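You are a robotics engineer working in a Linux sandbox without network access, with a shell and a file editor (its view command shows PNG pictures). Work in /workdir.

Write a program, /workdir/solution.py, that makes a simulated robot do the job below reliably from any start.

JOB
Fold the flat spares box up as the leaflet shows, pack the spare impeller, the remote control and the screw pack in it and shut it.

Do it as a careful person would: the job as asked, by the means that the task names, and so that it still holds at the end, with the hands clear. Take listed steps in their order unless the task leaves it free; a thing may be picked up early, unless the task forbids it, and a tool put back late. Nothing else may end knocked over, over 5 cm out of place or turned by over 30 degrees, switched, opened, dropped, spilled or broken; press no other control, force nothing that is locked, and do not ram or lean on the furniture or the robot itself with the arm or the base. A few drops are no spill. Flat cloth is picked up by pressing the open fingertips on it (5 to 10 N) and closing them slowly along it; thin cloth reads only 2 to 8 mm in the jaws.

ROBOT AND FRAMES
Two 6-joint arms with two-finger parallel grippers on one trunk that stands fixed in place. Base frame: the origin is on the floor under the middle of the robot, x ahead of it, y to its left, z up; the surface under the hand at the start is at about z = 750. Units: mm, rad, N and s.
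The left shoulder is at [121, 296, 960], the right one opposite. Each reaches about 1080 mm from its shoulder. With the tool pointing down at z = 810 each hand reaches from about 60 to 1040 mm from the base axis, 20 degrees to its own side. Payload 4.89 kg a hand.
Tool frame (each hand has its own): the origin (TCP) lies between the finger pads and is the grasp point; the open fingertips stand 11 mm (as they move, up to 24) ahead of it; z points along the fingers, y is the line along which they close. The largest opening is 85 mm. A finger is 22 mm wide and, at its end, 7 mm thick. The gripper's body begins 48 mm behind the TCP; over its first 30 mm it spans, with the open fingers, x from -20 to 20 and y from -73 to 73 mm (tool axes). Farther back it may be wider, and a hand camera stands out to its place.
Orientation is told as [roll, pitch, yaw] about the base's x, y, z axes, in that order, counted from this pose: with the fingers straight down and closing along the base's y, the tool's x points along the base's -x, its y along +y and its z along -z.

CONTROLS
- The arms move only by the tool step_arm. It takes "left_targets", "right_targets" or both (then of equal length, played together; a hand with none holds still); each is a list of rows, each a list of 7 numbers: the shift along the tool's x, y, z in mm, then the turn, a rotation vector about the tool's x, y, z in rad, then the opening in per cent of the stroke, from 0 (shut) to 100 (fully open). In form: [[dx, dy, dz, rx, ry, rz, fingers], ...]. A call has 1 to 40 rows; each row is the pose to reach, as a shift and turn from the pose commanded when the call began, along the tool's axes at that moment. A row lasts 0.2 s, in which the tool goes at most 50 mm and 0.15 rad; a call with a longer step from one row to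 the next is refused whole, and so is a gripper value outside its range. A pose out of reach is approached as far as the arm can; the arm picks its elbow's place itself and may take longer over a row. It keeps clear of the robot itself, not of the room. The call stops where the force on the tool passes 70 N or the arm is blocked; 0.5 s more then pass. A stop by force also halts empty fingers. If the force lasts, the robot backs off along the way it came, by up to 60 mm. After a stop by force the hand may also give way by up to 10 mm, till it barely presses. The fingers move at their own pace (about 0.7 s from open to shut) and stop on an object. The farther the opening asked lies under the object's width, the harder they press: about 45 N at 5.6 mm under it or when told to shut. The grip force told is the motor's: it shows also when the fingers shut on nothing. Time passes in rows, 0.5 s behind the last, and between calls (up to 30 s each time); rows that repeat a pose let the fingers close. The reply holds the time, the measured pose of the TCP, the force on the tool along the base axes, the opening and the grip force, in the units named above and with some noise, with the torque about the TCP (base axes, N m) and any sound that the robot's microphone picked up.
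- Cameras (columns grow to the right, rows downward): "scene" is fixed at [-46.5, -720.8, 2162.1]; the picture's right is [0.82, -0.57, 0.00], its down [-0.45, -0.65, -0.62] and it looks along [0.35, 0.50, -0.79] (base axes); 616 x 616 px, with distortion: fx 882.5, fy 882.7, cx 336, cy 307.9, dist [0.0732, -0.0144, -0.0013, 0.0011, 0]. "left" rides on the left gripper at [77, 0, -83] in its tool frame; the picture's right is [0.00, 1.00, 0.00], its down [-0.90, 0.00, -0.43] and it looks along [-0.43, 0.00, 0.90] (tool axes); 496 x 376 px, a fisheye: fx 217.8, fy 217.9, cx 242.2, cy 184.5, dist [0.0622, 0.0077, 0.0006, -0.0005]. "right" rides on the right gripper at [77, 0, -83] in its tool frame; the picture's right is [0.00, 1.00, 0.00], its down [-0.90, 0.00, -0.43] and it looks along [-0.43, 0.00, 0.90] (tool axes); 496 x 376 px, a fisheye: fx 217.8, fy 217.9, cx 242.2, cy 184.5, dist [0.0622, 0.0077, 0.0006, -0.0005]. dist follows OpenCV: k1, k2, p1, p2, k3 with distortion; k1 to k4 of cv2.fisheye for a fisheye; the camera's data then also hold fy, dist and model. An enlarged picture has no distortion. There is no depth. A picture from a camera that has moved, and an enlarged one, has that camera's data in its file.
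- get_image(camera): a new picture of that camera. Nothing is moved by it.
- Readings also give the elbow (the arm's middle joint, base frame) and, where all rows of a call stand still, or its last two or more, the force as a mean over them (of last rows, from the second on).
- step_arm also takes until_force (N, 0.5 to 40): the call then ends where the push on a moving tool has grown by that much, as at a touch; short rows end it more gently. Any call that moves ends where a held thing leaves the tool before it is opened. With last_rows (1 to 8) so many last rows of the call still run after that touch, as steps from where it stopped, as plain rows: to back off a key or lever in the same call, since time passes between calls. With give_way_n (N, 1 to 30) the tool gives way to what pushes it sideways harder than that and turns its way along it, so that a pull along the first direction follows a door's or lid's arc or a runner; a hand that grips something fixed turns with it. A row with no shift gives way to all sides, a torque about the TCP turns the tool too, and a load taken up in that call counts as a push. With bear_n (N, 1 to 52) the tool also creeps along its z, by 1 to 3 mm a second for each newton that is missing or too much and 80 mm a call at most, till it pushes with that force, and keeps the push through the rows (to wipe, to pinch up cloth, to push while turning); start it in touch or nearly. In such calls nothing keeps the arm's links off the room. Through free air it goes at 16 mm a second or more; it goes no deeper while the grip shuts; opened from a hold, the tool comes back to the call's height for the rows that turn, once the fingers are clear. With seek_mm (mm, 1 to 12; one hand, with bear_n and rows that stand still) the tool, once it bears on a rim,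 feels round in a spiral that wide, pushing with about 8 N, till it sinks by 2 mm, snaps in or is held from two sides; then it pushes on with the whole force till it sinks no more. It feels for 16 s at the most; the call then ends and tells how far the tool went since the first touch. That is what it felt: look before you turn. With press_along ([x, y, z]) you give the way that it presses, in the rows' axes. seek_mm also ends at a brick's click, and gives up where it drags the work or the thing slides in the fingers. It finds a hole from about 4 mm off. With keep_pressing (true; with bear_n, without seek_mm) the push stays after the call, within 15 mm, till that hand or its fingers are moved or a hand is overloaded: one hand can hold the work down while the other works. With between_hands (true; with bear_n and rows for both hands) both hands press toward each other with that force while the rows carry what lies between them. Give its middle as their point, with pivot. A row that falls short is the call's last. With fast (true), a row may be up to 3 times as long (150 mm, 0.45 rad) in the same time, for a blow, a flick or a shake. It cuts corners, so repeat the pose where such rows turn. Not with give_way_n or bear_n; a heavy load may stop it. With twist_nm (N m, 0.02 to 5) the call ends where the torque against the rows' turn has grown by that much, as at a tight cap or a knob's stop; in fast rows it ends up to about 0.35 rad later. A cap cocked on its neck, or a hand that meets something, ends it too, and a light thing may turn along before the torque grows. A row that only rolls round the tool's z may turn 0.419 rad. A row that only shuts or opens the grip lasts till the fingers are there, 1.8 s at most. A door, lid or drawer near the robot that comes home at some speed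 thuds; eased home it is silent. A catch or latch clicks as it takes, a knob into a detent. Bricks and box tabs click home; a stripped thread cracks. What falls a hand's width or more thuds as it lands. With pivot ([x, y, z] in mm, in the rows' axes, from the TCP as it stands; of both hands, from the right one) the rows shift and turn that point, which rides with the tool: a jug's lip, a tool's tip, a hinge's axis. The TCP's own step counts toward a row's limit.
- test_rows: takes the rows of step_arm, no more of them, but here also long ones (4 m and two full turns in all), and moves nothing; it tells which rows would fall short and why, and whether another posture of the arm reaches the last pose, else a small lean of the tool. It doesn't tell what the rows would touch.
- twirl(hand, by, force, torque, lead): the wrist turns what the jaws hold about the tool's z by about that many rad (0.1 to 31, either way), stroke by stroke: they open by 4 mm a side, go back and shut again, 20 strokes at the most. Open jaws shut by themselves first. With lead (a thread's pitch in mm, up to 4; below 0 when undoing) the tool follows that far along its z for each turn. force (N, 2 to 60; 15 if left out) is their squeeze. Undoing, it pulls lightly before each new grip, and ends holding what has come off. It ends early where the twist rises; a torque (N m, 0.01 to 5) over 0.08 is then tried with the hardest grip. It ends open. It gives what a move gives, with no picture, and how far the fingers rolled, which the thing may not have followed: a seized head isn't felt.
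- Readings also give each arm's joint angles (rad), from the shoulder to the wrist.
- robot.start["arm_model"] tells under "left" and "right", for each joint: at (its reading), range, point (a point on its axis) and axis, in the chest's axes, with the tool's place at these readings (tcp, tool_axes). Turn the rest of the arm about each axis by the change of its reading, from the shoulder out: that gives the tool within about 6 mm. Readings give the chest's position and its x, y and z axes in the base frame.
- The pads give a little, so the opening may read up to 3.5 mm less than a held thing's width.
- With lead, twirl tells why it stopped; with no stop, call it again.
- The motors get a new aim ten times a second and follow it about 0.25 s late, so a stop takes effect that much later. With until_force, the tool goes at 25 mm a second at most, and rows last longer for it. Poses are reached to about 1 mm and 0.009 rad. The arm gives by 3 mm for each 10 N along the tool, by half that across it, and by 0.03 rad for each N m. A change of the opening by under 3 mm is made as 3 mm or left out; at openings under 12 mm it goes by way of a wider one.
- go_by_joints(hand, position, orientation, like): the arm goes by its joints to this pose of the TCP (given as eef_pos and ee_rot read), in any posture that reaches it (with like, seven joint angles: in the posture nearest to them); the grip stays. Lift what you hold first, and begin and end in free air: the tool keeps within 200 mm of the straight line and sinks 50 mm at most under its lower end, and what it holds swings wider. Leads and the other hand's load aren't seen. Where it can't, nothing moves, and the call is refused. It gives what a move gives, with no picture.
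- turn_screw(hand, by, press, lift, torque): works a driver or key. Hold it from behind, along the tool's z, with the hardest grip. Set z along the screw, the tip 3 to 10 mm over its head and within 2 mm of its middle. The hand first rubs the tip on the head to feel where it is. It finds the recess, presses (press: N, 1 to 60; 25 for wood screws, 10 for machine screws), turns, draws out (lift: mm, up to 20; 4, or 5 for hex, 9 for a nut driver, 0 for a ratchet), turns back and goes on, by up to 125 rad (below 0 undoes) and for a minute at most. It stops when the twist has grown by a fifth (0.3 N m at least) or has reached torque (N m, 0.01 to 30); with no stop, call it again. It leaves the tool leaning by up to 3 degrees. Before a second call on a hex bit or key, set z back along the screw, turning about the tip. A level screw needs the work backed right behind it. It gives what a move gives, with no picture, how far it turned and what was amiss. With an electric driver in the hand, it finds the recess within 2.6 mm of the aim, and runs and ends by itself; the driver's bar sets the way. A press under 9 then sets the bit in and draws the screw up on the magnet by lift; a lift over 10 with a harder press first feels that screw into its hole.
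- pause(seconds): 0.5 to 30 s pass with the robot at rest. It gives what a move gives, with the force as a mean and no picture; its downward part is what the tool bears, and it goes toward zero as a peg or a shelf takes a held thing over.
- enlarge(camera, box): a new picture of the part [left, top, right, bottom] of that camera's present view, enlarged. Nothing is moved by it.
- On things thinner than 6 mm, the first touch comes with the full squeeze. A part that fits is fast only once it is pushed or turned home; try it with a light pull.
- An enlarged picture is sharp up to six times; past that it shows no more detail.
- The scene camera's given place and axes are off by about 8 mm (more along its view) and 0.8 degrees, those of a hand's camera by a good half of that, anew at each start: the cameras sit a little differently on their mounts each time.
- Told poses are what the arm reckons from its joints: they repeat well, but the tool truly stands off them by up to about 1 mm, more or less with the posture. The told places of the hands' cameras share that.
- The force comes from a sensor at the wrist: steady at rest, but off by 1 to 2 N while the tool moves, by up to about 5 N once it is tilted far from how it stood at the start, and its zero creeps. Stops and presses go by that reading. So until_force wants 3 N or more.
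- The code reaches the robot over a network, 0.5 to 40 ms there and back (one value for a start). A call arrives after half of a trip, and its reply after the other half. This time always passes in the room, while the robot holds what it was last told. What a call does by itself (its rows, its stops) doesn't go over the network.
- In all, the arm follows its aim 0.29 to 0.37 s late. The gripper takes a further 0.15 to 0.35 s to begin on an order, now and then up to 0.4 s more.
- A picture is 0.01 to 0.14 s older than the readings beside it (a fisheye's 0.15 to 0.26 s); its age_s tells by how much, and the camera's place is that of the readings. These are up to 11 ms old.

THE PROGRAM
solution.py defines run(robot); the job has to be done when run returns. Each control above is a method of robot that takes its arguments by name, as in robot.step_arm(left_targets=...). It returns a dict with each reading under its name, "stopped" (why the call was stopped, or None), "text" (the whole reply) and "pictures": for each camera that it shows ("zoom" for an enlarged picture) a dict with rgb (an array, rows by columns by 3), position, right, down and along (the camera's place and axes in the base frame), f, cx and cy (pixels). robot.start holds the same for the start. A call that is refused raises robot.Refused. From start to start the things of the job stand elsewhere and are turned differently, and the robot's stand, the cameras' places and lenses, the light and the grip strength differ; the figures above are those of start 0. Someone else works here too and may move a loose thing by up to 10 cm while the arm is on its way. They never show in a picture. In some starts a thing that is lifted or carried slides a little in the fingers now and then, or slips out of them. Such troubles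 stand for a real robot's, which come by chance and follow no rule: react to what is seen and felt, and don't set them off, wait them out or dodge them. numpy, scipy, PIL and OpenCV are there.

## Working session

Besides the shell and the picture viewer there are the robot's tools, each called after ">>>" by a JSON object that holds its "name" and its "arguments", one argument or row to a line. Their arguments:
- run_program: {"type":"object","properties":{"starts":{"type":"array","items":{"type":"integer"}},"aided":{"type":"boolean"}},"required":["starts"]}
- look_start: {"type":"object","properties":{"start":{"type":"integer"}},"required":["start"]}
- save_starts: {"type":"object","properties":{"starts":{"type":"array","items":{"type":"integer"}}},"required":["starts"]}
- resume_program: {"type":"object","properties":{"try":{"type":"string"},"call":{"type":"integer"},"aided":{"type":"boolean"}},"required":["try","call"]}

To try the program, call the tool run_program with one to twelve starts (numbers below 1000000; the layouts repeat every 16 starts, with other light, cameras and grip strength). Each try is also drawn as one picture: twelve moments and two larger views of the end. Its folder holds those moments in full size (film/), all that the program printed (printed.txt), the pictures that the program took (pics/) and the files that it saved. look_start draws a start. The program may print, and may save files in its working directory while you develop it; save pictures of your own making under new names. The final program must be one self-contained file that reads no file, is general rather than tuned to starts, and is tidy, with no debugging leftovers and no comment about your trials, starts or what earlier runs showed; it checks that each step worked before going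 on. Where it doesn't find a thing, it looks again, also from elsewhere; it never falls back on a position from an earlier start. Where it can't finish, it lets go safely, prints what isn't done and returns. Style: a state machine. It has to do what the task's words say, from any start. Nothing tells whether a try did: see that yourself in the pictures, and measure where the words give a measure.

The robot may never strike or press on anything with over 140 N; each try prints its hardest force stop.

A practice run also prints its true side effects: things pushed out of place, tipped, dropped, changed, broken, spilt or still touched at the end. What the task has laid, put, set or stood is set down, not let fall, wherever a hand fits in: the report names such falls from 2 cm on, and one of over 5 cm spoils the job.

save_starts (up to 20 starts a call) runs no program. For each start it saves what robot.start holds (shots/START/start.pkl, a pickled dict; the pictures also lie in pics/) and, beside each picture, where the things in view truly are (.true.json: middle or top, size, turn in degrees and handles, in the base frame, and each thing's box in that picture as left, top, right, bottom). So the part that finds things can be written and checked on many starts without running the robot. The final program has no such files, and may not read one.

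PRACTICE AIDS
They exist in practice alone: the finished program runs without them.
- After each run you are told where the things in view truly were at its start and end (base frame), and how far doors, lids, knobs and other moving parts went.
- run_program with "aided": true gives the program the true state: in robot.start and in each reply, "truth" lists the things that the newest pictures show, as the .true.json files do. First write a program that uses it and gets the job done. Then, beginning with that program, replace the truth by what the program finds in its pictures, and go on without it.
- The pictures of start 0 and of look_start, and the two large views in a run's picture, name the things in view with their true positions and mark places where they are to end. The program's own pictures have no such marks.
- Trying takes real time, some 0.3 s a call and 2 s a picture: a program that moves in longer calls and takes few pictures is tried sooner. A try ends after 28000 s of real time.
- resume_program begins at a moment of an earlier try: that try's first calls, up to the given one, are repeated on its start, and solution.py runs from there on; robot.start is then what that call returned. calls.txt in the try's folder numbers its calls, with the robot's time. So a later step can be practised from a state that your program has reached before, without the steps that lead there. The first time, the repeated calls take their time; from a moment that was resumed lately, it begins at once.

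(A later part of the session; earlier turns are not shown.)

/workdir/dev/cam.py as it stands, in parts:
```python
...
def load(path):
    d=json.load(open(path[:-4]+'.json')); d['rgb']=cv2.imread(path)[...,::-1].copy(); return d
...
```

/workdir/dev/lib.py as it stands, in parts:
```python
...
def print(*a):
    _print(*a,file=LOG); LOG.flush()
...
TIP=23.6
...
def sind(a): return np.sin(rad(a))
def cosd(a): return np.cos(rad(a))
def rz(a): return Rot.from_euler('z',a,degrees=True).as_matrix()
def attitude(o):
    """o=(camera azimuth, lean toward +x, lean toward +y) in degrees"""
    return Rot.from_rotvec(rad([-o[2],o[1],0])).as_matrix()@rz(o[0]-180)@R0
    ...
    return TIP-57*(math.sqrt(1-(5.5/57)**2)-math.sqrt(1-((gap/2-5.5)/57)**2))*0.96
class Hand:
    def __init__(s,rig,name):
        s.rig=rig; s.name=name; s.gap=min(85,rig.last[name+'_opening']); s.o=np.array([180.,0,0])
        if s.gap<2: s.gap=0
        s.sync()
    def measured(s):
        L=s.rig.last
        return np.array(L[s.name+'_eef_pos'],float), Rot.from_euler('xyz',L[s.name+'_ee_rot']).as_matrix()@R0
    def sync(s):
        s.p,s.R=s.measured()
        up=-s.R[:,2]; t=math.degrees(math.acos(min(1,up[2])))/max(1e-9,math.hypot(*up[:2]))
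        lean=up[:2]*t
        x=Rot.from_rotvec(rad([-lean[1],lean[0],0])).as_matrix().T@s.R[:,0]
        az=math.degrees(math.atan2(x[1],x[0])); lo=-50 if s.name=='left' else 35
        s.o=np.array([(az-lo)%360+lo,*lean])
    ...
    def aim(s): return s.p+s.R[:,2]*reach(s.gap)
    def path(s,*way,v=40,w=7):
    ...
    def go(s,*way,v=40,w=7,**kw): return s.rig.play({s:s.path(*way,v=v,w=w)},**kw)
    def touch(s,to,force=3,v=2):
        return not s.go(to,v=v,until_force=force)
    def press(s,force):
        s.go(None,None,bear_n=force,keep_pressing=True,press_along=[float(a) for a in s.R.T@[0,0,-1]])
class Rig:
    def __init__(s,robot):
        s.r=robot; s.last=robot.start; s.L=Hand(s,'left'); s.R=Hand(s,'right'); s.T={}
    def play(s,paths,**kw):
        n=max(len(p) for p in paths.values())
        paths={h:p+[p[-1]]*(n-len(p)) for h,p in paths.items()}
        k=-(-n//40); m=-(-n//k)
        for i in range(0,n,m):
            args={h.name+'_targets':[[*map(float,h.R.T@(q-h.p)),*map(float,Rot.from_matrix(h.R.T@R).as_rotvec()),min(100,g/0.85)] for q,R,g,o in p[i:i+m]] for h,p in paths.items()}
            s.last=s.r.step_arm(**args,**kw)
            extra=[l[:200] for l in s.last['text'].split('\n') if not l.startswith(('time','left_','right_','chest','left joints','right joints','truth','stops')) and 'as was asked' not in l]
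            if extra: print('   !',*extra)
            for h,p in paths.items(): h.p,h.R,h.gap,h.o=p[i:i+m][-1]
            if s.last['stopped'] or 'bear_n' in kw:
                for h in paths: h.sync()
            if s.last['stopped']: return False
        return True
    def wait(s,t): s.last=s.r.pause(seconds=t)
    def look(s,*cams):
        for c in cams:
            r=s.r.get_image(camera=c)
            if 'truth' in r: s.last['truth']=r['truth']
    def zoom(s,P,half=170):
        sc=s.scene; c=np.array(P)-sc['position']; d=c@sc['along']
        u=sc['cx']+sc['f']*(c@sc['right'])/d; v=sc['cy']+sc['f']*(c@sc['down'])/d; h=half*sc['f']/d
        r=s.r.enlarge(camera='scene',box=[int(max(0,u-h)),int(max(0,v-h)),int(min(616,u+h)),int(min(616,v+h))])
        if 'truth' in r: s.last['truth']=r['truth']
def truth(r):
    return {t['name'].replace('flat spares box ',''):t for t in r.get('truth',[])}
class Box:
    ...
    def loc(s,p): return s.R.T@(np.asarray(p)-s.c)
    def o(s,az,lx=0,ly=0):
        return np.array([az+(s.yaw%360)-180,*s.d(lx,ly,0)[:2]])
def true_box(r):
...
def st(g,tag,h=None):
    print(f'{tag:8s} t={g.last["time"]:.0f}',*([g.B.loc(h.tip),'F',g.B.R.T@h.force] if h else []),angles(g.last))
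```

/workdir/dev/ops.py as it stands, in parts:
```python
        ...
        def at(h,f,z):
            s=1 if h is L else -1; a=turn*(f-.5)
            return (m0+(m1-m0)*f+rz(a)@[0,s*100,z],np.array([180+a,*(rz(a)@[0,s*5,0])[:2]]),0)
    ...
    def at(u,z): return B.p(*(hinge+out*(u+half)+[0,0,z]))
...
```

>>> {"name": "run_program", "arguments": {
  "starts": [3],
  "aided": true
}}

```text
start 3: the program ran to its end; ended at 174 s after 76 calls; force stops 8, the hardest at 109 N; side effects: kit box is still touched; picture: runs/011_start3/film.png
truly, at the start (base frame, mm): flat spares box middle [619.0, 110.0, 751.0], turned 156.0 degrees; spare impeller middle [980.0, 269.0, 760.0], turned -56.0 degrees; flat spares box inside top [618.0, 108.0, 753.0], turned 156.0 degrees; remote control middle [641.0, 405.0, 758.0], turned -117.0 degrees; screw pack middle [742.0, 425.0, 760.0], turned 108.0 degrees; flat spares box right front ear middle [545.0, 260.0, 751.0], turned to -0.0 degrees (shut 90.0, open 0.0); flat spares box lid middle [533.0, -83.0, 751.0], turned to 0.0 degrees (shut 90.0, open 0.0); flat spares box back wall middle [575.0, 11.0, 751.0], turned to -0.0 degrees (shut 90.0, open 0.0); flat spares box left lid wing middle [639.0, -134.0, 751.0], turned to 0.0 degrees (shut 90.0, open 0.0); flat spares box right lid wing middle [425.0, -39.0, 751.0], turned to 0.0 degrees (shut 90.0, open 0.0); flat spares box left back ear middle [692.0, -40.0, 751.0], turned to 0.0 degrees (shut 90.0, open 0.0); flat spares box lid flap middle [493.0, -173.0, 751.0], turned to 0.0 degrees (shut 90.0, open 0.0); flat spares box right back ear middle [458.0, 64.0, 751.0], turned to 0.0 degrees (shut 90.0, open 0.0); flat spares box inner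 wall middle [687.0, 263.0, 751.0], turned to -0.0 degrees (shut 90.0, open 0.0); flat spares box wall top middle [675.0, 236.0, 751.0], turned to -0.0 degrees (shut 90.0, open 0.0); flat spares box front wall middle [663.0, 209.0, 751.0], turned to -0.0 degrees (shut 90.0, open 0.0)
truly, at the end (base frame, mm): flat spares box middle [620.0, 109.0, 751.0], turned 156.0 degrees; spare impeller middle [980.0, 269.0, 760.0], turned -56.0 degrees; flat spares box inside top [619.0, 108.0, 753.0], turned 156.0 degrees; remote control middle [641.0, 405.0, 758.0], turned -117.0 degrees; screw pack middle [742.0, 425.0, 760.0], turned 108.0 degrees; flat spares box back wall middle [576.0, 10.0, 751.0], turned to 0.0 degrees (shut 90.0, open 0.0); flat spares box left back ear middle [694.0, -41.0, 752.0], turned to 0.0 degrees (shut 90.0, open 0.0); flat spares box right front ear middle [546.0, 259.0, 752.0], turned to 0.0 degrees (shut 90.0, open 0.0); flat spares box lid middle [535.0, -84.0, 752.0], turned to -0.0 degrees (shut 90.0, open 0.0); flat spares box left side middle [737.0, 57.0, 752.0], turned to 0.7 degrees (shut 90.0, open 0.0); flat spares box front wall middle [664.0, 208.0, 752.0], turned to -0.0 degrees (shut 90.0, open 0.0); flat spares box right back ear middle [460.0, 62.0, 752.0], turned to 0.0 degrees (shut 90.0, open 0.0); flat spares box wall top middle [676.0, 236.0, 752.0], turned to -0.0 degrees (shut 90.0, open 0.0); flat spares box inner wall middle [687.0, 262.0, 752.0], turned to 0.0 degrees (shut 90.0, open 0.0); flat spares box right side middle [503.0, 161.0, 752.0], turned to 0.0 degrees (shut 90.0, open 0.0); flat spares box left lid wing middle [641.0, -135.0, 752.0], turned to 0.0 degrees (shut 90.0, open 0.0)
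truly, parts that move: flat spares box right front ear turns from 90 (shut) to 0 (open) degrees: -0 at the start, -0 to -0 on the way, 0 at the end; flat spares box lid turns from 90 (shut) to 0 (open) degrees: 0 at the start, 0 to 0 on the way, -0 at the end; flat spares box back wall turns from 90 (shut) to 0 (open) degrees: -0 at the start, -0 to -0 on the way, 0 at the end; flat spares box left lid wing turns from 90 (shut) to 0 (open) degrees: 0 at the start, 0 to 0 on the way, 0 at the end; flat spares box right lid wing turns from 90 (shut) to 0 (open) degrees: 0 at the start, 0 to 0.1 on the way, 0.1 at the end; flat spares box left back ear turns from 90 (shut) to 0 (open) degrees: 0 at the start, 0 to 0 on the way, 0 at the end; flat spares box lid flap turns from 90 (shut) to 0 (open) degrees: 0 at the start, 0 to 0.1 on the way, 0.1 at the end; flat spares box right back ear turns from 90 (shut) to 0 (open) degrees: 0 at the start, 0 to 0 on the way, 0 at the end
```

```bash
cd /workdir; d=$(ls -d runs/* | tail -1); cat $d/log.txt
```

```text
drag     t=0  box(619,110,0;156,t0)
[0.2 2.5 4.3] [-3.9  6.9  8.9]
drag     t=12  box(619,110,1;156,t0)
[-0.7  0.6  2.6] [-3.4  7.1  9.8]
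drag     t=24  box(619,109,1;156,t0)
[-0.2  1.5  2.4] [-3.8  7.4  9.8]
drag     t=37  box(619,109,1;156,t0)
[-0.4  1.3  2.1] [-4.   7.  10.5]
drag     t=49  box(619,109,1;156,t0)
[-0.2  1.6  2.5] [-4.7  8.8 11.2]
   ! right hand out of reach, approached as far as the arm can: row 6 (row 6: the arm would meet the other arm; short by 10.0 mm and 0.0 rad)
table    t=72 [-175.5  117.8    0.5] F [2.  1.  3.2]  box(619,109,0;156,t0)
squeeze  t=86 [-165.4   -0.7    0.3] F [-5.7 -1.4  1. ]  box(619,109,0;156,t0)
30       t=89 [-157.    -0.4   25.8] F [-0.2  0.  -0.3] ls=1 box(619,109,0;156,t0)
over     t=102 [-82.7  -1.2  32.4] F [ 0.2 -0.4 -0.1] ls=1 box(619,109,0;156,t0)
rest     t=104 [-165.9   -0.4   99.8] F [ 0.2 -0.5 -0.3] ls=1 box(619,109,0;156,t0)
   ! stopped in row 8 (left hand): the force on the tool passed its limit at 87 N (the readings are from after the stop) (hand on the other arm); the commanded pose is now the measured one
   ! stopped in row 3 (right hand): the force on the tool passed its limit at 109 N (the readings are from after the stop) (hand on the other arm); the commanded pose is now the measured one
   ! stopped in row 4 (left hand): the force on the tool passed its limit at 105 N (the readings are from after the stop) (hand on the other arm); the commanded pose is now the measured one
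table    t=112 [ 52.7  21.2 109.1] F [-0.2 -0.8  0.3] ls=1 box(619,109,1;156,t0)
   ! stopped in row 26 (left hand): the force on the tool passed its limit at 72 N (the readings are from after the stop) (hand on the other arm); the commanded pose is now the measured one
squeeze  t=118 [ 76.6  18.4 107.9] F [-0.9 -0.4  0.4] ls=1 box(619,109,1;156,t0)
   ! stopped in row 4 (left hand): the force on the tool passed its limit at 103 N (the readings are from after the stop) (hand on the other arm); the commanded pose is now the measured one
30       t=119 [ 95.9  14.9 107.6] F [ 0.3 -0.6  0. ] ls=1 box(619,109,1;156,t0)
   ! stopped in row 4 (left hand): the force on the tool passed its limit at 89 N (the readings are from after the stop) (hand on the other arm); the commanded pose is now the measured one
over     t=128 [117.   11.5 121.7] F [-0.8 -0.7  0.3] ls=1 box(619,109,1;156,t0)
   ! stopped in row 8 (left hand): the force on the tool passed its limit at 82 N (the readings are from after the stop) (hand on the other arm); the commanded pose is now the measured one
rest     t=130 [144.1   1.2 131.2] F [-0.7 -1.  -0.2] ls=1 box(619,109,1;156,t0)
   ! stopped in row 4 (left hand): the force on the tool passed its limit at 90 N (the readings are from after the stop) (hand on the other arm); the commanded pose is now the measured one
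ear90    t=144 [-65.6 -92.4  15. ] F [-0.4 -0.2  0.1] ls=1 box(620,109,0;156,t0)
over     t=153 [-68.2 -59.1  14.6] F [-0.3 -0.1 -0.5] ls=1 box(620,109,0;156,t0)
rest     t=155 [ -79.6 -112.2   94.8] F [-0.3  0.3 -0.3] ls=1 box(620,109,0;156,t0)
ear90    t=161 [ 71.9 -92.3  16.9] F [-0.1  0.2  0.2] ls=1 box(620,109,0;156,t0)
over     t=170 [ 73.6 -58.7  17. ] F [-0.3  0.2 -0.2] ls=1 box(620,109,0;156,t0)
rest     t=174 [  82.7 -111.4   96.3] F [-0.3  0.2 -0.2] ls=1 box(620,109,0;156,t0)
```

```bash
cd /workdir
cat > dev/kin.py <<'E'
class Arm:
    """Kinematics and capsule hull of one arm."""
    def __init__(s,model,chest):
        k=[0,1,3,4,5,6]; s.k=k
        s.at=np.array(model['at'])[k]; s.range=np.array(model['range'])[k]
        s.pt=np.array(model['point'],float)[k]+chest; s.ax=np.array(model['axis'],float)[k]
        s.ax/=np.linalg.norm(s.ax,axis=1)[:,None]
        s.tcp=np.array(model['tcp'],float)+chest; s.Rt=Rot.from_matrix(np.array(model['tool_axes']).T).as_matrix()
    def fk(s,q):
        R=np.eye(3); t=np.zeros(3); P=[];A=[]
        for p,a,Q in zip(s.pt,s.ax,Rot.from_rotvec(s.ax*(q-s.at)[:,None]).as_matrix()):
            P.append(R@p+t); A.append(R@a); t=t+R@(p-Q@p); R=R@Q
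        return np.array(P),np.array(A),R@s.tcp+t,R@s.Rt
    def ik(s,q,p,R):
        for _ in range(30):
            P,A,t,Rt=s.fk(q); e=np.r_[p-t,300*Rot.from_matrix(R@Rt.T).as_rotvec()]
            if np.linalg.norm(e)<.5: break
            J=np.r_[np.cross(A,t-P).T,300*A.T]
            d=np.linalg.solve(J.T@J+25*np.eye(6),J.T@e); q=q+d*min(1,.3/np.abs(d).max())
        return q,np.linalg.norm(e)
    def hull(s,q,gap):
        P,A,t,R=s.fk(q); x,y,z=R.T; w=t-242*z
        side=(P[1]-P[0])/np.linalg.norm(P[1]-P[0]); lat=(P[4]-P[3])/np.linalg.norm(P[4]-P[3]); fw=(w-P[4])/np.linalg.norm(w-P[4])
        e1=P[2]+side*138; h=gap/2
        return dict(upper=(P[1],e1,55),elbow=(e1,P[2],62),fore=(P[2],P[3],45),w1=(P[3]-lat*15,P[4],45),w2=(P[4]-fw*15,w,45),w3=(w-z*15,t-125*z,43),
            links=(t-70*z-y*(45+h*.25),t-70*z+y*(45+h*.25),24),knuck=(t-30*z-y*(12+h),t-30*z+y*(12+h),19),cam=(t-120*z+30*x,t-99*z+80*x,22),block=(t-112*z-42*x,t-92*z-42*x,18),
            f1=(t-20*z+y*(h+3),t+8*z+y*(h+3),12),f2=(t-20*z-y*(h+3),t+8*z-y*(h+3),12))
def beads(H):
    f=np.linspace(0,1,12)[:,None]
    return np.concatenate([a+(b-a)*f for a,b,r in H.values()]),np.repeat([r for a,b,r in H.values()],12),np.repeat(list(H),12)
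def clearance(HL,HR):
    (a,ra,na),(b,rb,nb)=beads(HL),beads(HR)
    D=np.linalg.norm(a[:,None]-b[None],axis=2)-ra[:,None]-rb[None]
    i,j=np.unravel_index(D.argmin(),D.shape); return D[i,j],f'{na[i]}-{nb[j]}'
E
cat > dev/k1.py <<'E'
import pickle
exec(open('dev/lib.py').read()); print=_print; exec(open('dev/kin.py').read())
d=pickle.load(open('shots/3/start.pkl','rb'))
A={h:Arm(d['arm_model'][h],np.array(d['chest position'])) for h in ('left','right')}
def hull(h,tip,o,gap=0):
    q=A[h].at.copy(); t0=A[h].tcp; o0=np.array([180.,0,0]); o=np.array(o,float)
    for f in np.linspace(0,1,8)[1:]:
        R=attitude(o0+(o-o0)*f); q,e=A[h].ik(q,t0+(tip-R[:,2]*TIP-t0)*f,R)
    return A[h].hull(q,gap)
def cl(l,r):
    c,n=clearance(hull('left',*l),hull('right',*r)); return f'{c:4.0f} {n:12s}'
if __name__=='__main__':
  for yaw in (0,20,45,90,135,150,165,180,195,210):
    B=Box([620,-100],yaw); o=f'{yaw:4d}'
    for lean in (0,15):
        o+=' cage '+cl((B.p(140,149,0),(180,0,lean)),(B.p(-140,149,0),(180,0,-lean)))
    o+=' swapped '+cl((B.p(-140,149,0),(180,0,15)),(B.p(140,149,0),(180,0,-15)))
    print(o)
  for yaw in (135,150,165,180):
    B=Box([620,-100],yaw); print(yaw)
    print('  far side, R works',cl((B.p(60,-15,0),(180,0,25)),(B.p(-80,20,35),(yaw,0,0))),'near side R works',cl((B.p(-60,-15,0),(180,0,25)),(B.p(80,20,35),(yaw,0,0))),'L works',cl((B.p(80,-20,35),(yaw,0,0)),(B.p(-60,15,0),(180,0,-25))))
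    print('  front ear',cl((B.p(-70,-55,18),(yaw,0,0)),(B.p(0,65,0),B.o(180,0,25))),cl((B.p(70,-55,18),(yaw,0,0)),(B.p(0,65,0),B.o(180,0,25))),'pinch',cl((B.p(0,-60,40),(yaw,0,0),50),(B.p(0,65,0),B.o(180,0,25))))
E
python3 dev/k1.py
```

```text
   0 cage   84 w2-w2        cage  130 cam-block    swapped  130 block-cam   
  20 cage  110 w2-w2        cage  167 cam-links    swapped   91 w3-w2       
  45 cage  149 cam-links    cage  196 cam-links    swapped    9 w2-w2       
  90 cage  142 links-links  cage  194 links-links  swapped  -84 w1-w1       
 135 cage  121 w2-w2        cage  196 links-cam    swapped   25 w2-w3       
 150 cage   98 w2-w2        cage  177 links-cam    swapped   77 w2-w3       
 165 cage   82 w2-w2        cage  160 w3-w2        swapped  108 cam-block   
 180 cage   75 w2-w2        cage  121 w3-w2        swapped  130 cam-block   
 195 cage   32 w3-fore      cage   79 w2-w2        swapped  160 cam-block   
 210 cage  -16 w3-fore      cage   38 w2-w2        swapped  177 cam-links   
135
  far side, R works   41 links-cam    near side R works   -0 w1-w3        L works   71 block-links 
  front ear   54 links-links    54 links-links  pinch   30 links-links 
150
  far side, R works   41 links-cam    near side R works    2 cam-links    L works   71 block-links 
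  front ear   54 links-links    54 links-links  pinch   30 links-links 
165
  far side, R works   41 links-cam    near side R works   10 cam-links    L works   53 links-cam   
  front ear   54 links-links    54 links-links  pinch   30 links-links 
180
  far side, R works   41 links-cam    near side R works   29 cam-links    L works   29 links-cam   
  front ear   54 links-links    54 links-links  pinch   30 links-links 
```

```bash
cd /workdir; awk '$2>66 && $2<90' runs/011_start3/calls.txt | tr '\n' ';'; cat > dev/m2.py <<'E'
def run(robot):
    g=Rig(robot); L,h=g.L,g.R
    g.B=B=Box([619.3,109.3],156); g.look('right')
    def at(u,z): return B.p(-101.5-u-11,0,z)
    z0=0.3
    def pt(a,sq): return at(53.2*cosd(a)+1.5*sind(a)-sq,z0+53.2*sind(a)-.5)
    def s2(tag):
        T=truth(g.last)['left side']['now']; t=B.loc(h.tip)
        print(tag,'tip',t[[0,2]],'err',(B.R.T@(h.tip-h.aim))[[0,2]],'F',(B.R.T@h.force)[[0,2]],f'ang {T:.1f} pen {t[0]+11+101.5+53.2*cosd(T)+1.5*sind(T):.1f} overlap {1.5+53.2*sind(T)-1.5*cosd(T)-t[2]+z0:.1f}', B.loc(truth(g.last)['left side']['pivot'])[0].round(1))
    for sq in (3.2,):
        h.go(at(61,z0-.5),pt(0,sq),pt(0,sq),v=2); s2('sq')
        for a in range(2,36,2):
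            h.go(pt(a,sq)); s2(a)
E
cat dev/lib.py dev/ops.py dev/m2.py > solution.py
```

```text
33 67.0 s step_arm;34 68.1 s step_arm;35 68.1 s get_image;36 70.5 s step_arm;37 71.6 s step_arm;38 78.8 s step_arm;39 86.0 s step_arm;40 89.2 s step_arm;
```

```bash
cd /workdir; python3 - <<'E'
s=open('dev/m2.py').read()
s=s.replace("    z0=0.3\n","    h.go(at(62,1),at(62,6),v=3); h.touch(at(62,-6)); z0=B.loc(h.tip)[2]; print('z0',z0,h.force)\n")
open('dev/m2.py','w').write(s)
E
cat dev/lib.py dev/ops.py dev/m2.py > solution.py
```

```text
(no output)
```

>>> {"name": "resume_program", "arguments": {
  "try": "011_start3",
  "call": 39,
  "aided": true
}}

```text
start 3: the program ran to its end; ended at 106 s after 21 calls; force stops 0; side effects: kit box is still touched; picture: runs/012_start3/film.png
truly, at the start (base frame, mm): flat spares box middle [619.0, 110.0, 751.0], turned 156.0 degrees; spare impeller middle [980.0, 269.0, 760.0], turned -56.0 degrees; flat spares box inside top [618.0, 108.0, 753.0], turned 156.0 degrees; remote control middle [641.0, 405.0, 758.0], turned -117.0 degrees; screw pack middle [742.0, 425.0, 760.0], turned 108.0 degrees; flat spares box right front ear middle [545.0, 260.0, 751.0], turned to -0.0 degrees (shut 90.0, open 0.0); flat spares box lid middle [533.0, -83.0, 751.0], turned to 0.0 degrees (shut 90.0, open 0.0); flat spares box back wall middle [575.0, 11.0, 751.0], turned to -0.0 degrees (shut 90.0, open 0.0); flat spares box left lid wing middle [639.0, -134.0, 751.0], turned to 0.0 degrees (shut 90.0, open 0.0); flat spares box right lid wing middle [425.0, -39.0, 751.0], turned to 0.0 degrees (shut 90.0, open 0.0); flat spares box left back ear middle [692.0, -40.0, 751.0], turned to 0.0 degrees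 (shut 90.0, open 0.0); flat spares box lid flap middle [493.0, -173.0, 751.0], turned to 0.0 degrees (shut 90.0, open 0.0); flat spares box right back ear middle [458.0, 64.0, 751.0], turned to 0.0 degrees (shut 90.0, open 0.0); flat spares box inner wall middle [687.0, 263.0, 751.0], turned to -0.0 degrees (shut 90.0, open 0.0); flat spares box wall top middle [675.0, 236.0, 751.0], turned to -0.0 degrees (shut 90.0, open 0.0); flat spares box front wall middle [663.0, 209.0, 751.0], turned to -0.0 degrees (shut 90.0, open 0.0)
truly, at the end (base frame, mm): flat spares box middle [619.0, 109.0, 751.0], turned 156.0 degrees; spare impeller middle [980.0, 269.0, 760.0], turned -56.0 degrees; flat spares box inside top [618.0, 107.0, 753.0], turned 156.0 degrees; remote control middle [641.0, 405.0, 758.0], turned -117.0 degrees; screw pack middle [742.0, 425.0, 760.0], turned 108.0 degrees; flat spares box left side middle [736.0, 57.0, 752.0], turned to 0.9 degrees (shut 90.0, open 0.0); flat spares box right side middle [502.0, 160.0, 752.0], turned to 0.0 degrees (shut 90.0, open 0.0); flat spares box front wall middle [663.0, 208.0, 752.0], turned to 0.0 degrees (shut 90.0, open 0.0); flat spares box right front ear middle [545.0, 259.0, 752.0], turned to 0.0 degrees (shut 90.0, open 0.0); flat spares box left front ear middle [780.0, 155.0, 752.0], turned to 0.0 degrees (shut 90.0, open 0.0); flat spares box left back ear middle [693.0, -41.0, 752.0], turned to 0.0 degrees (shut 90.0, open 0.0); flat spares box wall top middle [675.0, 235.0, 752.0], turned to -0.0 degrees (shut 90.0, open 0.0); flat spares box back wall middle [575.0, 10.0, 751.0], turned to 0.0 degrees (shut 90.0, open 0.0); flat spares box right back ear middle [459.0, 62.0, 752.0], turned to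 0.0 degrees (shut 90.0, open 0.0); flat spares box inner wall middle [687.0, 262.0, 752.0], turned to -0.0 degrees (shut 90.0, open 0.0); flat spares box left lid wing middle [640.0, -135.0, 752.0], turned to 0.0 degrees (shut 90.0, open 0.0)
truly, parts that move: flat spares box right front ear turns from 90 (shut) to 0 (open) degrees: -0 at the start, -0 to -0 on the way, 0 at the end; flat spares box lid turns from 90 (shut) to 0 (open) degrees: 0 at the start, 0 to 0 on the way, -0 at the end; flat spares box back wall turns from 90 (shut) to 0 (open) degrees: -0 at the start, -0 to -0 on the way, 0 at the end; flat spares box left lid wing turns from 90 (shut) to 0 (open) degrees: 0 at the start, 0 to 0 on the way, 0 at the end; flat spares box right lid wing turns from 90 (shut) to 0 (open) degrees: 0 at the start, 0 to 0.1 on the way, 0.1 at the end; flat spares box left back ear turns from 90 (shut) to 0 (open) degrees: 0 at the start, 0 to 0 on the way, 0 at the end; flat spares box lid flap turns from 90 (shut) to 0 (open) degrees: 0 at the start, 0 to 0.1 on the way, 0.1 at the end; flat spares box right back ear turns from 90 (shut) to 0 (open) degrees: 0 at the start, 0 to 0 on the way, 0 at the end
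```

```bash
cd /workdir; d=$(ls -d runs/* | tail -1); cat $d/log.txt
```

```text
z0 0.500094399874115 [0.4 0.4 0.4]
sq tip [-165.3    0.4] err [-2.8  0.4] F [-6.8  1.4] ang -0.0 pen 0.4 overlap 0.1 -101.5
2 tip [-165.3    1.5] err [-2.8 -0.4] F [-6.8 -0.5] ang 1.1 pen 0.4 overlap 0.0 -101.5
4 tip [-165.3    3.3] err [-2.8 -0.4] F [-6.4 -1.2] ang 3.1 pen 0.4 overlap 0.1 -101.5
6 tip [-165.3    4.5] err [-2.9 -1.1] F [-4.5 -1.4] ang 4.1 pen 0.4 overlap -0.2 -101.5
8 tip [-162.2    7.3] err [ 0.  -0.1] F [-0.3  0.2] ang 0.9 pen 3.5 overlap -6.0 -101.5
10 tip [-162.8    8.6] err [-0.9 -0.6] F [ 0.3 -0.1] ang 0.9 pen 2.9 overlap -7.3 -101.5
12 tip [-162.5   11.1] err [-0.9  0. ] F [ 0.1 -0.6] ang 0.9 pen 3.2 overlap -9.8 -101.5
14 tip [-161.7   12.4] err [-0.4 -0.5] F [ 0.2 -0.4] ang 0.9 pen 4.0 overlap -11.1 -101.5
16 tip [-161.3   14.5] err [-0.4 -0.2] F [ 0.6 -0.4] ang 0.9 pen 4.4 overlap -13.2 -101.5
18 tip [-161.    15.8] err [-0.7 -0.6] F [ 0.7 -0.5] ang 0.9 pen 4.7 overlap -14.5 -101.5
20 tip [-160.7   18.3] err [-0.9  0.1] F [ 0.2 -0.3] ang 0.9 pen 5.0 overlap -17.0 -101.5
22 tip [-160.    19.5] err [-0.8 -0.4] F [ 0.3 -0.3] ang 0.9 pen 5.7 overlap -18.2 -101.5
24 tip [-159.5   21.3] err [-1.  -0.3] F [-0.2 -0.1] ang 0.9 pen 6.2 overlap -20.0 -101.5
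26 tip [-157.9   22.8] err [-0.1 -0.5] F [ 0.3 -0.2] ang 0.9 pen 7.8 overlap -21.5 -101.5
28 tip [-157.5   24.2] err [-0.5 -0.8] F [ 0.  -0.5] ang 0.9 pen 8.2 overlap -22.9 -101.5
30 tip [-156.5   25.9] err [-0.4 -0.7] F [ 0.3 -0.3] ang 0.9 pen 9.2 overlap -24.6 -101.5
32 tip [-156.    27.9] err [-0.8 -0.3] F [ 0.3 -0.3] ang 0.9 pen 9.8 overlap -26.6 -101.5
34 tip [-154.4   29.3] err [-0.2 -0.4] F [ 0.5 -0.4] ang 0.9 pen 11.3 overlap -28.0 -101.5
```

```bash
cd /workdir; cat > dev/m2.py <<'E'
def run(robot):
    g=Rig(robot); L,h=g.L,g.R
    g.B=B=Box([619.0,109.0],156); g.look('right')
    h.go(B.p(-175,0,30)); L.sync(); L.press(35)
    def trial(name,o,gap,half,sqs):
        def at(u,z): return B.p(-101.5-u-half,0,z)
        h.go((at(62,30),o,gap),at(62,7),None,None)
        h.touch(at(62,-6)); z0=B.loc(h.tip)[2]
        def pt(a,sq): return at(53.2*cosd(a)+1.5*sind(a)-sq,z0+53.2*sind(a)-.6)
        for sq in sqs:
            h.go(at(58,z0-.6),pt(0,sq),pt(0,sq),v=3); F=(B.R.T@h.force)[[0,2]]; a0=truth(g.last)['left side']['now']
            h.go(*[pt(a,sq) for a in range(2,15,2)])
            T=truth(g.last)['left side']['now']; t=B.loc(h.tip)
            print(name,sq,f'z0 {z0:.1f} a0 {a0}',F,'->',(B.R.T@h.force)[[0,2]],f'ang {T:.1f} overlap {1.5+53.2*sind(T)-1.5*cosd(T)-t[2]+z0:.1f}', B.loc(truth(g.last)['left side']['pivot'])[0].round(1))
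            h.go(at(62,14),at(40-(half if gap else 0)*0,14),at(40,z0+1.5),None,at(40,12),at(60,12),at(60,2),v=10)
    trial('B',B.o(180),0,11,(2,3.2,4.5,6.5))
    trial('B back',B.o(180,4,0),0,11,(2,3.2,4.5))
    trial('B fwd',B.o(180,-3,0),0,11,(2,3.2,4.5))
    trial('A',B.o(270),0,6.5,(2,3.2,4.5,6.5))
    trial('A fwd',B.o(270,-5,0),0,6.5,(2,3.2,4.5))
    trial('C',B.o(270,-6,0),85,-42.3,(2,3.2,4.5,6.5))
E
cat dev/lib.py dev/ops.py dev/m2.py > solution.py
```

```text
(no output)
```

>>> {"name": "resume_program", "arguments": {
  "try": "011_start3",
  "call": 39,
  "aided": true
}}

```text
start 3: the program ran to its end; ended at 255 s after 78 calls; force stops 0; side effects: kit box is still touched; picture: runs/013_start3/film.png
truly, at the start (base frame, mm): flat spares box middle [619.0, 110.0, 751.0], turned 156.0 degrees; spare impeller middle [980.0, 269.0, 760.0], turned -56.0 degrees; flat spares box inside top [618.0, 108.0, 753.0], turned 156.0 degrees; remote control middle [641.0, 405.0, 758.0], turned -117.0 degrees; screw pack middle [742.0, 425.0, 760.0], turned 108.0 degrees; flat spares box right front ear middle [545.0, 260.0, 751.0], turned to -0.0 degrees (shut 90.0, open 0.0); flat spares box lid middle [533.0, -83.0, 751.0], turned to 0.0 degrees (shut 90.0, open 0.0); flat spares box back wall middle [575.0, 11.0, 751.0], turned to -0.0 degrees (shut 90.0, open 0.0); flat spares box left lid wing middle [639.0, -134.0, 751.0], turned to 0.0 degrees (shut 90.0, open 0.0); flat spares box right lid wing middle [425.0, -39.0, 751.0], turned to 0.0 degrees (shut 90.0, open 0.0); flat spares box left back ear middle [692.0, -40.0, 751.0], turned to 0.0 degrees (shut 90.0, open 0.0); flat spares box lid flap middle [493.0, -173.0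, 751.0], turned to 0.0 degrees (shut 90.0, open 0.0); flat spares box right back ear middle [458.0, 64.0, 751.0], turned to 0.0 degrees (shut 90.0, open 0.0); flat spares box inner wall middle [687.0, 263.0, 751.0], turned to -0.0 degrees (shut 90.0, open 0.0); flat spares box wall top middle [675.0, 236.0, 751.0], turned to -0.0 degrees (shut 90.0, open 0.0); flat spares box front wall middle [663.0, 209.0, 751.0], turned to -0.0 degrees (shut 90.0, open 0.0)
truly, at the end (base frame, mm): flat spares box middle [620.0, 109.0, 751.0], turned 156.0 degrees; spare impeller middle [980.0, 269.0, 760.0], turned -56.0 degrees; flat spares box inside top [619.0, 107.0, 753.0], turned 156.0 degrees; remote control middle [641.0, 405.0, 758.0], turned -117.0 degrees; screw pack middle [742.0, 425.0, 760.0], turned 108.0 degrees; flat spares box left side middle [737.0, 56.0, 751.0], turned to -0.0 degrees (shut 90.0, open 0.0); flat spares box right side middle [503.0, 161.0, 752.0], turned to 0.0 degrees (shut 90.0, open 0.0); flat spares box front wall middle [664.0, 207.0, 752.0], turned to 0.0 degrees (shut 90.0, open 0.0); flat spares box left front ear middle [781.0, 154.0, 752.0], turned to 0.0 degrees (shut 90.0, open 0.0); flat spares box right front ear middle [547.0, 259.0, 752.0], turned to 0.0 degrees (shut 90.0, open 0.0); flat spares box left back ear middle [692.0, -42.0, 752.0], turned to 0.0 degrees (shut 90.0, open 0.0); flat spares box wall top middle [677.0, 235.0, 752.0], turned to -0.0 degrees (shut 90.0, open 0.0); flat spares box back wall middle [575.0, 10.0, 751.0], turned to 0.0 degrees (shut 90.0, open 0.0); flat spares box right back ear middle [459.0, 63.0, 752.0], turned to 0.0 degrees (shut 90.0, open 0.0); flat spares box inner wall middle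 [689.0, 261.0, 752.0], turned to -0.0 degrees (shut 90.0, open 0.0); flat spares box left lid wing middle [639.0, -135.0, 752.0], turned to 0.0 degrees (shut 90.0, open 0.0)
truly, parts that move: flat spares box right front ear turns from 90 (shut) to 0 (open) degrees: -0 at the start, -0 to -0 on the way, 0 at the end; flat spares box lid turns from 90 (shut) to 0 (open) degrees: 0 at the start, 0 to 0 on the way, 0 at the end; flat spares box back wall turns from 90 (shut) to 0 (open) degrees: -0 at the start, -0 to -0 on the way, 0 at the end; flat spares box left lid wing turns from 90 (shut) to 0 (open) degrees: 0 at the start, 0 to 0 on the way, 0 at the end; flat spares box right lid wing turns from 90 (shut) to 0 (open) degrees: 0 at the start, 0 to 0 on the way, 0 at the end; flat spares box left back ear turns from 90 (shut) to 0 (open) degrees: 0 at the start, 0 to 0 on the way, 0 at the end; flat spares box lid flap turns from 90 (shut) to 0 (open) degrees: 0 at the start, 0 to 0 on the way, 0 at the end; flat spares box right back ear turns from 90 (shut) to 0 (open) degrees: 0 at the start, 0 to 0 on the way, 0 at the end
```

```bash
cd /workdir; d=$(ls -d runs/* | tail -1); cat $d/log.txt
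```

```text
B 2 z0 0.3 a0 1.3 [-4.3  0.6] -> [ 0.  -0.5] ang 0.0 overlap -12.4 -101.6
B 3.2 z0 0.3 a0 -0.0 [-6.2  0.4] -> [0. 0.] ang -0.0 overlap -12.1 -101.6
B 4.5 z0 0.3 a0 -0.0 [-9.2  1.9] -> [-0.3 -0.2] ang 0.0 overlap -12.5 -101.6
B 6.5 z0 0.3 a0 0.3 [-14.6   0.1] -> [-13.4  -1.2] ang 14.0 overlap -0.1 -101.6
B back 2 z0 1.3 a0 0.1 [-6.8 -0.1] -> [ 0.3 -0.2] ang 0.3 overlap -11.5 -101.6
B back 3.2 z0 1.3 a0 0.3 [-9.9  0.3] -> [-0.   0.3] ang -0.0 overlap -11.9 -101.6
B back 4.5 z0 1.3 a0 0.2 [-13.3  -0.2] -> [-12.   -1.6] ang 12.7 overlap 0.1 -101.6
B fwd 2 z0 0.9 a0 -0.0 [-6.1 -0.2] -> [0.3 0.1] ang 0.6 overlap -11.6 -102.5
B fwd 3.2 z0 0.9 a0 0.1 [-8.2 -0.1] -> [ 0.1 -0.6] ang 0.1 overlap -11.6 -102.5
B fwd 4.5 z0 0.9 a0 0.9 [-12.9   0.1] -> [-0.1  0.1] ang 0.0 overlap -12.2 -102.5
A 2 z0 0.3 a0 -0.0 [-4.6  0.9] -> [-0.6 -0.4] ang 0.0 overlap -12.0 -102.5
A 3.2 z0 0.3 a0 -0.0 [-7.4 -0.2] -> [-6.9 -2.4] ang 12.2 overlap 0.1 -102.5
A 4.5 z0 0.3 a0 0.0 [-9.5 -0.5] -> [-9.  -1.9] ang 13.7 overlap -0.1 -103.0
A 6.5 z0 0.3 a0 0.8 [-12.9  -0.1] -> [-11.4  -1.4] ang 14.2 overlap 0.1 -103.0
A fwd 2 z0 0.8 a0 -0.0 [-2.7  3.5] -> [-0.5 -0.5] ang -0.0 overlap -11.9 -103.0
A fwd 3.2 z0 0.8 a0 -0.0 [-3.3  4.3] -> [ 0.4 -0.2] ang -0.0 overlap -12.1 -103.0
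A fwd 4.5 z0 0.8 a0 -0.0 [-3.5  6.2] -> [-0.2 -0.2] ang -0.0 overlap -11.6 -103.0
C 2 z0 5.3 a0 -0.0 [-6.3  0.7] -> [-7.1 -2.1] ang 12.0 overlap -0.3 -103.0
C 3.2 z0 5.3 a0 -0.0 [-9.   0.3] -> [-9.1 -1.8] ang 12.6 overlap 0.3 -103.0
C 4.5 z0 5.3 a0 0.1 [-13.3   0.4] -> [-11.2  -1.1] ang 13.8 overlap 0.6 -103.0
C 6.5 z0 5.3 a0 0.6 [-17.4  -0.1] -> [-14.7  -0.3] ang 14.9 overlap 0.8 -102.0
```

```bash
cd /workdir
python3 - <<'E'
s=open('dev/lib.py').read()
s=s.replace("""s.R=Hand(s,'right'); s.T={}
""","""s.R=Hand(s,'right'); s.T={}
        s.arms={h:Arm(MODEL[h.name],np.array([0,0,960.])) for h in (s.L,s.R)}; s.scene=SCENE
    def guard(s,paths,n):
        q={h:np.array(s.last[h.name+'_joint angles'])[a.k] for h,a in s.arms.items()}
        H={h:a.hull(q[h],h.gap) for h,a in s.arms.items()}; worst=(1e9,'')
        for i in sorted({*range(0,n,3),n-1}):
            for h,p in paths.items():
                q[h],e=s.arms[h].ik(q[h],p[i][0],p[i][1]); H[h]=s.arms[h].hull(q[h],p[i][2])
                if e>2 or abs(q[h][5])>3.03: raise RuntimeError(f'reach {h.name} {e} {q[h]}')
                b,r,nm=beads(H[h]); j=(b[:,1]+r).argmax()
                if b[j,1]+r[j]>545 and h.aim[1]<300: print('   wall?',nm[j],b[j,1]+r[j])
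            worst=min(worst,clearance(H[s.L],H[s.R]))
        if worst[0]<25: print(f'   near {worst[0]:.0f} {worst[1]}')
        if worst[0]<3: raise RuntimeError('arms')
""")
s=s.replace("        k=-(-n//40)","        s.guard(paths,n)\n        k=-(-n//40)")
s=s.replace("            if s.last['stopped']: return False","            if s.last['stopped'] and 'as was asked' not in s.last['stopped']: raise RuntimeError('stop')\n            if s.last['stopped']: return False")
s=s.replace("class Hand:",open('dev/kin.py').read()+"class Hand:")
open('dev/lib.py','w').write(s)
E
cat > dev/build.py <<'E'
import sys,pickle
start=int(sys.argv[1]); d=pickle.load(open(f'shots/{start}/start.pkl','rb'))
sc={k:(v.tolist() if hasattr(v,'tolist') else v) for k,v in d['pictures']['scene'].items() if k!='rgb'}
src=open('dev/lib.py').read()+f"MODEL={d['arm_model']!r}\nSCENE={{k:np.array(v) for k,v in {sc!r}.items()}}\n"+open('dev/ops.py').read()+open(sys.argv[2]).read()
src+='''
def run(robot):
    import traceback
    g=Rig(robot)
    try: main(g,g.L,g.R)
    except Exception: print(traceback.format_exc()[-600:]); g.zoom(g.B.p(0,30,0),230); g.look('left','right')
'''
open('solution.py','w').write(src)
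E
cat > dev/ops.py <<'E'
def drag(g,goal):
    L,R=g.L,g.R
    for _ in range(2):
        g.look('scene','left','right'); g.B=B=true_box(g.last); st(g,'drag')
        turn=goal.yaw-B.yaw
        if abs(turn)<3 and np.linalg.norm(goal.c-B.c)<15: break
        sign={L:1,R:-1} if turn>0 else {L:-1,R:1}
        m0=B.p(0,68,0); m1=goal.p(0,68,0)
        def at(h,f,x,y,z):
            yaw=B.yaw+turn*f
            az=yaw+(0 if sign[h]>0 else 180); lo=-50 if h is L else 35
            return (m0+(m1-m0)*f+rz(yaw)@[sign[h]*x,y-68,z],np.array([(az-lo)%360+lo,0,0]),0)
        g.play({h:h.path(at(h,0,141,151,100),at(h,0,141,151,8)) for h in (L,R)})
        for h in (L,R): h.touch(at(h,0,141,151,-5)[0])
        z={h:B.loc(h.tip)[2]-.7 for h in (L,R)}; print('z',z.values())
        n=int(max(abs(turn)/3,np.linalg.norm(m1-m0)/10,4))
        g.play({h:h.path(at(h,0,135,148,z[h]),*[at(h,f,131,146,z[h]) for f in np.linspace(0,1,n+1)]) for h in (L,R)})
        print(L.force,R.force)
        g.play({h:h.path(at(h,1,138,150,z[h]+1),at(h,1,138,150,120)) for h in (L,R)})
def hold(g,h,x,y,o,force=28):
    B=g.B
    h.go((B.p(x,y,110),o,0),B.p(x,y,12))
    h.touch(B.p(x,y,-5)); h.press(force)
def release(g,h,up=110):
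    h.go(h.aim+[0,0,up]); h.sync()
def across(o,toward):
    y=attitude(o)[:,1]; return y*np.sign(y@toward)
def fold_wall(g,h,hinge,out,length,az,over,gap=55,secs=7,sq=4.5):
    """hinge: box point, out: unit box direction from hinge to the free edge"""
    B=g.B; hinge=np.array([*hinge,0.]); out=np.array([*out,0.])
    o=B.o(az,*(out[:2]*6.5)); y=across(o,-B.d(*out))*gap/2
    def at(u,z): return B.p(*(hinge+out*u+[0,0,z]))+y
    h.go((at(length+8,100),o,gap),at(length+8,8))
    h.touch(at(length+8,-6)); z0=B.loc(h.tip-y)[2]; st(g,f'table {z0:.1f}',h)
    def pt(a):
        if a<=90: return at(length*cosd(a)+1.5*sind(a)-np.interp(a,[0,30,60],[sq,sq,0]),z0+min(length*sind(a)-.6,np.interp(a,[50,90],[.74*length,length-10])))
        r=length-10
        return at(r*cosd(a)+1.5*sind(a),z0+1+r*sind(a)-1.5*cosd(a))
    h.go(at(length+8,z0-.6),pt(0),pt(0),v=3); st(g,'squeeze',h)
    h.go(*[pt(a) for a in np.arange(0,31,2.5)]); st(g,'30',h)
    h.go(*[pt(a) for a in np.linspace(33,over,22)]); g.wait(secs); st(g,'over',h)
    h.go(*[pt(a) for a in np.linspace(over,90,5)],pt(90)+B.d(*out)*18,at(20,110)); st(g,'rest',h)
def fold_ear(g,h,sx,sy,side,over,o,secs=6):
    B=g.B; z=18
    def pt(a,r=38,clear=0):
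        along=np.array([-sx*sind(a),sy*cosd(a),0]); normal=np.array([sx*cosd(a),sy*sind(a),0])
        n=attitude(o).T@B.d(*normal)
        half=max(11*abs(n[0])+7*abs(n[1]),7*abs(n[0])+12.5*abs(n[1]))
        return B.p(*(np.array([sx*(101.5+30*cosd(side)),sy*78.3,z])+along*r+normal*(half+1.5+clear)))
    h.go((pt(0,clear=14)+[0,0,80],o,0),pt(0,clear=14))
    h.go(*[pt(a) for a in np.linspace(0,90,13)]); st(g,'ear90',h)
    h.go(*[pt(a) for a in np.linspace(90,over,10)]); g.wait(secs); st(g,'over',h)
    h.go(*[pt(a) for a in np.linspace(over,60,9)],pt(60)+[0,0,80]); st(g,'rest',h)
E
cat > dev/m1.py <<'E'
def main(g,L,R):
    drag(g,Box([620,-120],180)); B=g.B
    g.play({L:L.path((B.p(0,-120,130),(135,0,0))),R:R.path((B.p(0,200,130),(270,0,0)))})
    for sx in (-1,1):
        hold(g,L,-sx*60,-25,B.o(180 if sx<0 else 0,0,-25))
        g.look('left'); g.B=B=true_box(g.last)
        R.go(B.p(sx*135,200,130))
        fold_wall(g,R,(sx*101.5,20),(sx,0),53.2,270,137)
        R.go(B.p(sx*100,200,130))
        release(g,L)
    g.zoom(B.p(0,0,0))
    L.go((B.p(-120,-130,130),(180,0,0)))
    hold(g,R,0,65,B.o(180,0,25))
    g.look('right'); g.B=B=true_box(g.last)
    for sx in (-1,1):
        fold_ear(g,L,sx,-1,80,140,B.o(180))
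    g.zoom(B.p(0,0,0)); g.look('right','left')
E
python3 dev/build.py 3 dev/m1.py
```

```text
(no output)
```

>>> {"name": "run_program", "arguments": {
  "starts": [3],
  "aided": true
}}

```text
start 3: the program ran to its end; ended at 10 s after 9 calls; force stops 0; side effects: none; picture: runs/014_start3/film.png
truly, at the start (base frame, mm): flat spares box middle [619.0, 110.0, 751.0], turned 156.0 degrees; spare impeller middle [980.0, 269.0, 760.0], turned -56.0 degrees; flat spares box inside top [618.0, 108.0, 753.0], turned 156.0 degrees; remote control middle [641.0, 405.0, 758.0], turned -117.0 degrees; screw pack middle [742.0, 425.0, 760.0], turned 108.0 degrees; flat spares box right front ear middle [545.0, 260.0, 751.0], turned to -0.0 degrees (shut 90.0, open 0.0); flat spares box lid middle [533.0, -83.0, 751.0], turned to 0.0 degrees (shut 90.0, open 0.0); flat spares box back wall middle [575.0, 11.0, 751.0], turned to -0.0 degrees (shut 90.0, open 0.0); flat spares box left lid wing middle [639.0, -134.0, 751.0], turned to 0.0 degrees (shut 90.0, open 0.0); flat spares box right lid wing middle [425.0, -39.0, 751.0], turned to 0.0 degrees (shut 90.0, open 0.0); flat spares box left back ear middle [692.0, -40.0, 751.0], turned to 0.0 degrees (shut 90.0, open 0.0); flat spares box lid flap middle [493.0, -173.0, 751.0], turned to 0.0 degrees (shut 90.0, open 0.0); flat spares box right back ear middle [458.0, 64.0, 751.0], turned to 0.0 degrees (shut 90.0, open 0.0); flat spares box inner wall middle [687.0, 263.0, 751.0], turned to -0.0 degrees (shut 90.0, open 0.0); flat spares box wall top middle [675.0, 236.0, 751.0], turned to -0.0 degrees (shut 90.0, open 0.0); flat spares box front wall middle [663.0, 209.0, 751.0], turned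 to -0.0 degrees (shut 90.0, open 0.0)
truly, at the end (base frame, mm): flat spares box middle [619.0, 110.0, 751.0], turned 156.0 degrees; spare impeller middle [980.0, 269.0, 760.0], turned -56.0 degrees; flat spares box inside top [618.0, 108.0, 753.0], turned 156.0 degrees; remote control middle [641.0, 405.0, 758.0], turned -117.0 degrees; screw pack middle [742.0, 425.0, 760.0], turned 108.0 degrees; flat spares box right back ear middle [458.0, 64.0, 751.0], turned to 0.0 degrees (shut 90.0, open 0.0); flat spares box left back ear middle [692.0, -40.0, 751.0], turned to 0.0 degrees (shut 90.0, open 0.0); flat spares box left lid wing middle [639.0, -134.0, 751.0], turned to 0.0 degrees (shut 90.0, open 0.0); flat spares box right lid wing middle [425.0, -39.0, 751.0], turned to 0.0 degrees (shut 90.0, open 0.0); flat spares box back wall middle [575.0, 11.0, 751.0], turned to -0.0 degrees (shut 90.0, open 0.0); flat spares box right side middle [502.0, 162.0, 751.0], turned to 0.0 degrees (shut 90.0, open 0.0); flat spares box left side middle [736.0, 58.0, 751.0], turned to 0.0 degrees (shut 90.0, open 0.0); flat spares box lid middle [533.0, -83.0, 751.0], turned to 0.0 degrees (shut 90.0, open 0.0); flat spares box lid flap middle [493.0, -173.0, 751.0], turned to 0.0 degrees (shut 90.0, open 0.0); flat spares box right front ear middle [545.0, 260.0, 751.0], turned to -0.0 degrees (shut 90.0, open 0.0); flat spares box left front ear middle [779.0, 156.0, 751.0], turned to -0.0 degrees (shut 90.0, open 0.0)
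truly, parts that move: flat spares box right front ear turns from 90 (shut) to 0 (open) degrees: -0 at the start, -0 to -0 on the way, -0 at the end; flat spares box lid turns from 90 (shut) to 0 (open) degrees: 0 at the start, 0 to 0 on the way, 0 at the end; flat spares box back wall turns from 90 (shut) to 0 (open) degrees: -0 at the start, -0 to -0 on the way, -0 at the end; flat spares box left lid wing turns from 90 (shut) to 0 (open) degrees: 0 at the start, 0 to 0 on the way, 0 at the end; flat spares box right lid wing turns from 90 (shut) to 0 (open) degrees: 0 at the start, 0 to 0 on the way, 0 at the end; flat spares box left back ear turns from 90 (shut) to 0 (open) degrees: 0 at the start, 0 to 0 on the way, 0 at the end; flat spares box lid flap turns from 90 (shut) to 0 (open) degrees: 0 at the start, 0 to 0 on the way, 0 at the end; flat spares box right back ear turns from 90 (shut) to 0 (open) degrees: 0 at the start, 0 to 0 on the way, 0 at the end
```

```bash
cd /workdir; d=$(ls -d runs/* | tail -1); cat $d/log.txt
```

```text
drag     t=0  box(619,110,0;156,t0)
z dict_values([np.float64(-0.8999528000158079), np.float64(-0.4999056001259532)])
n drag
    g.play({h:h.path(at(h,0,135,148,z[h]),*[at(h,f,131,146,z[h]) for f in np.linspace(0,1,n+1)]) for h in (L,R)})
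    ~~~~~~^^^^^^^^^^^^^^^^^^^^^^^^^^^^^^^^^^^^^^^^^^^^^^^^^^^^^^^^^^^^^^^^^^^^^^^^^^^^^^^^^^^^^^^^^^^^^^^^^^^^^^^
  File "solution.py", line 113, in play
    s.guard(paths,n)
    ~~~~~~~^^^^^^^^^
  File "solution.py", line 104, in guard
    if e>2 or abs(q[h][5])>3.03: raise RuntimeError(f'reach {h.name} {e} {q[h]}')
                                 ^^^^^^^^^^^^^^^^^^^^^^^^^^^^^^^^^^^^^^^^^^^^^^^^
RuntimeError: reach right 0.45481584922905466 [ 0.   0.8  1.5  2.3  1.6 -3.1]
```

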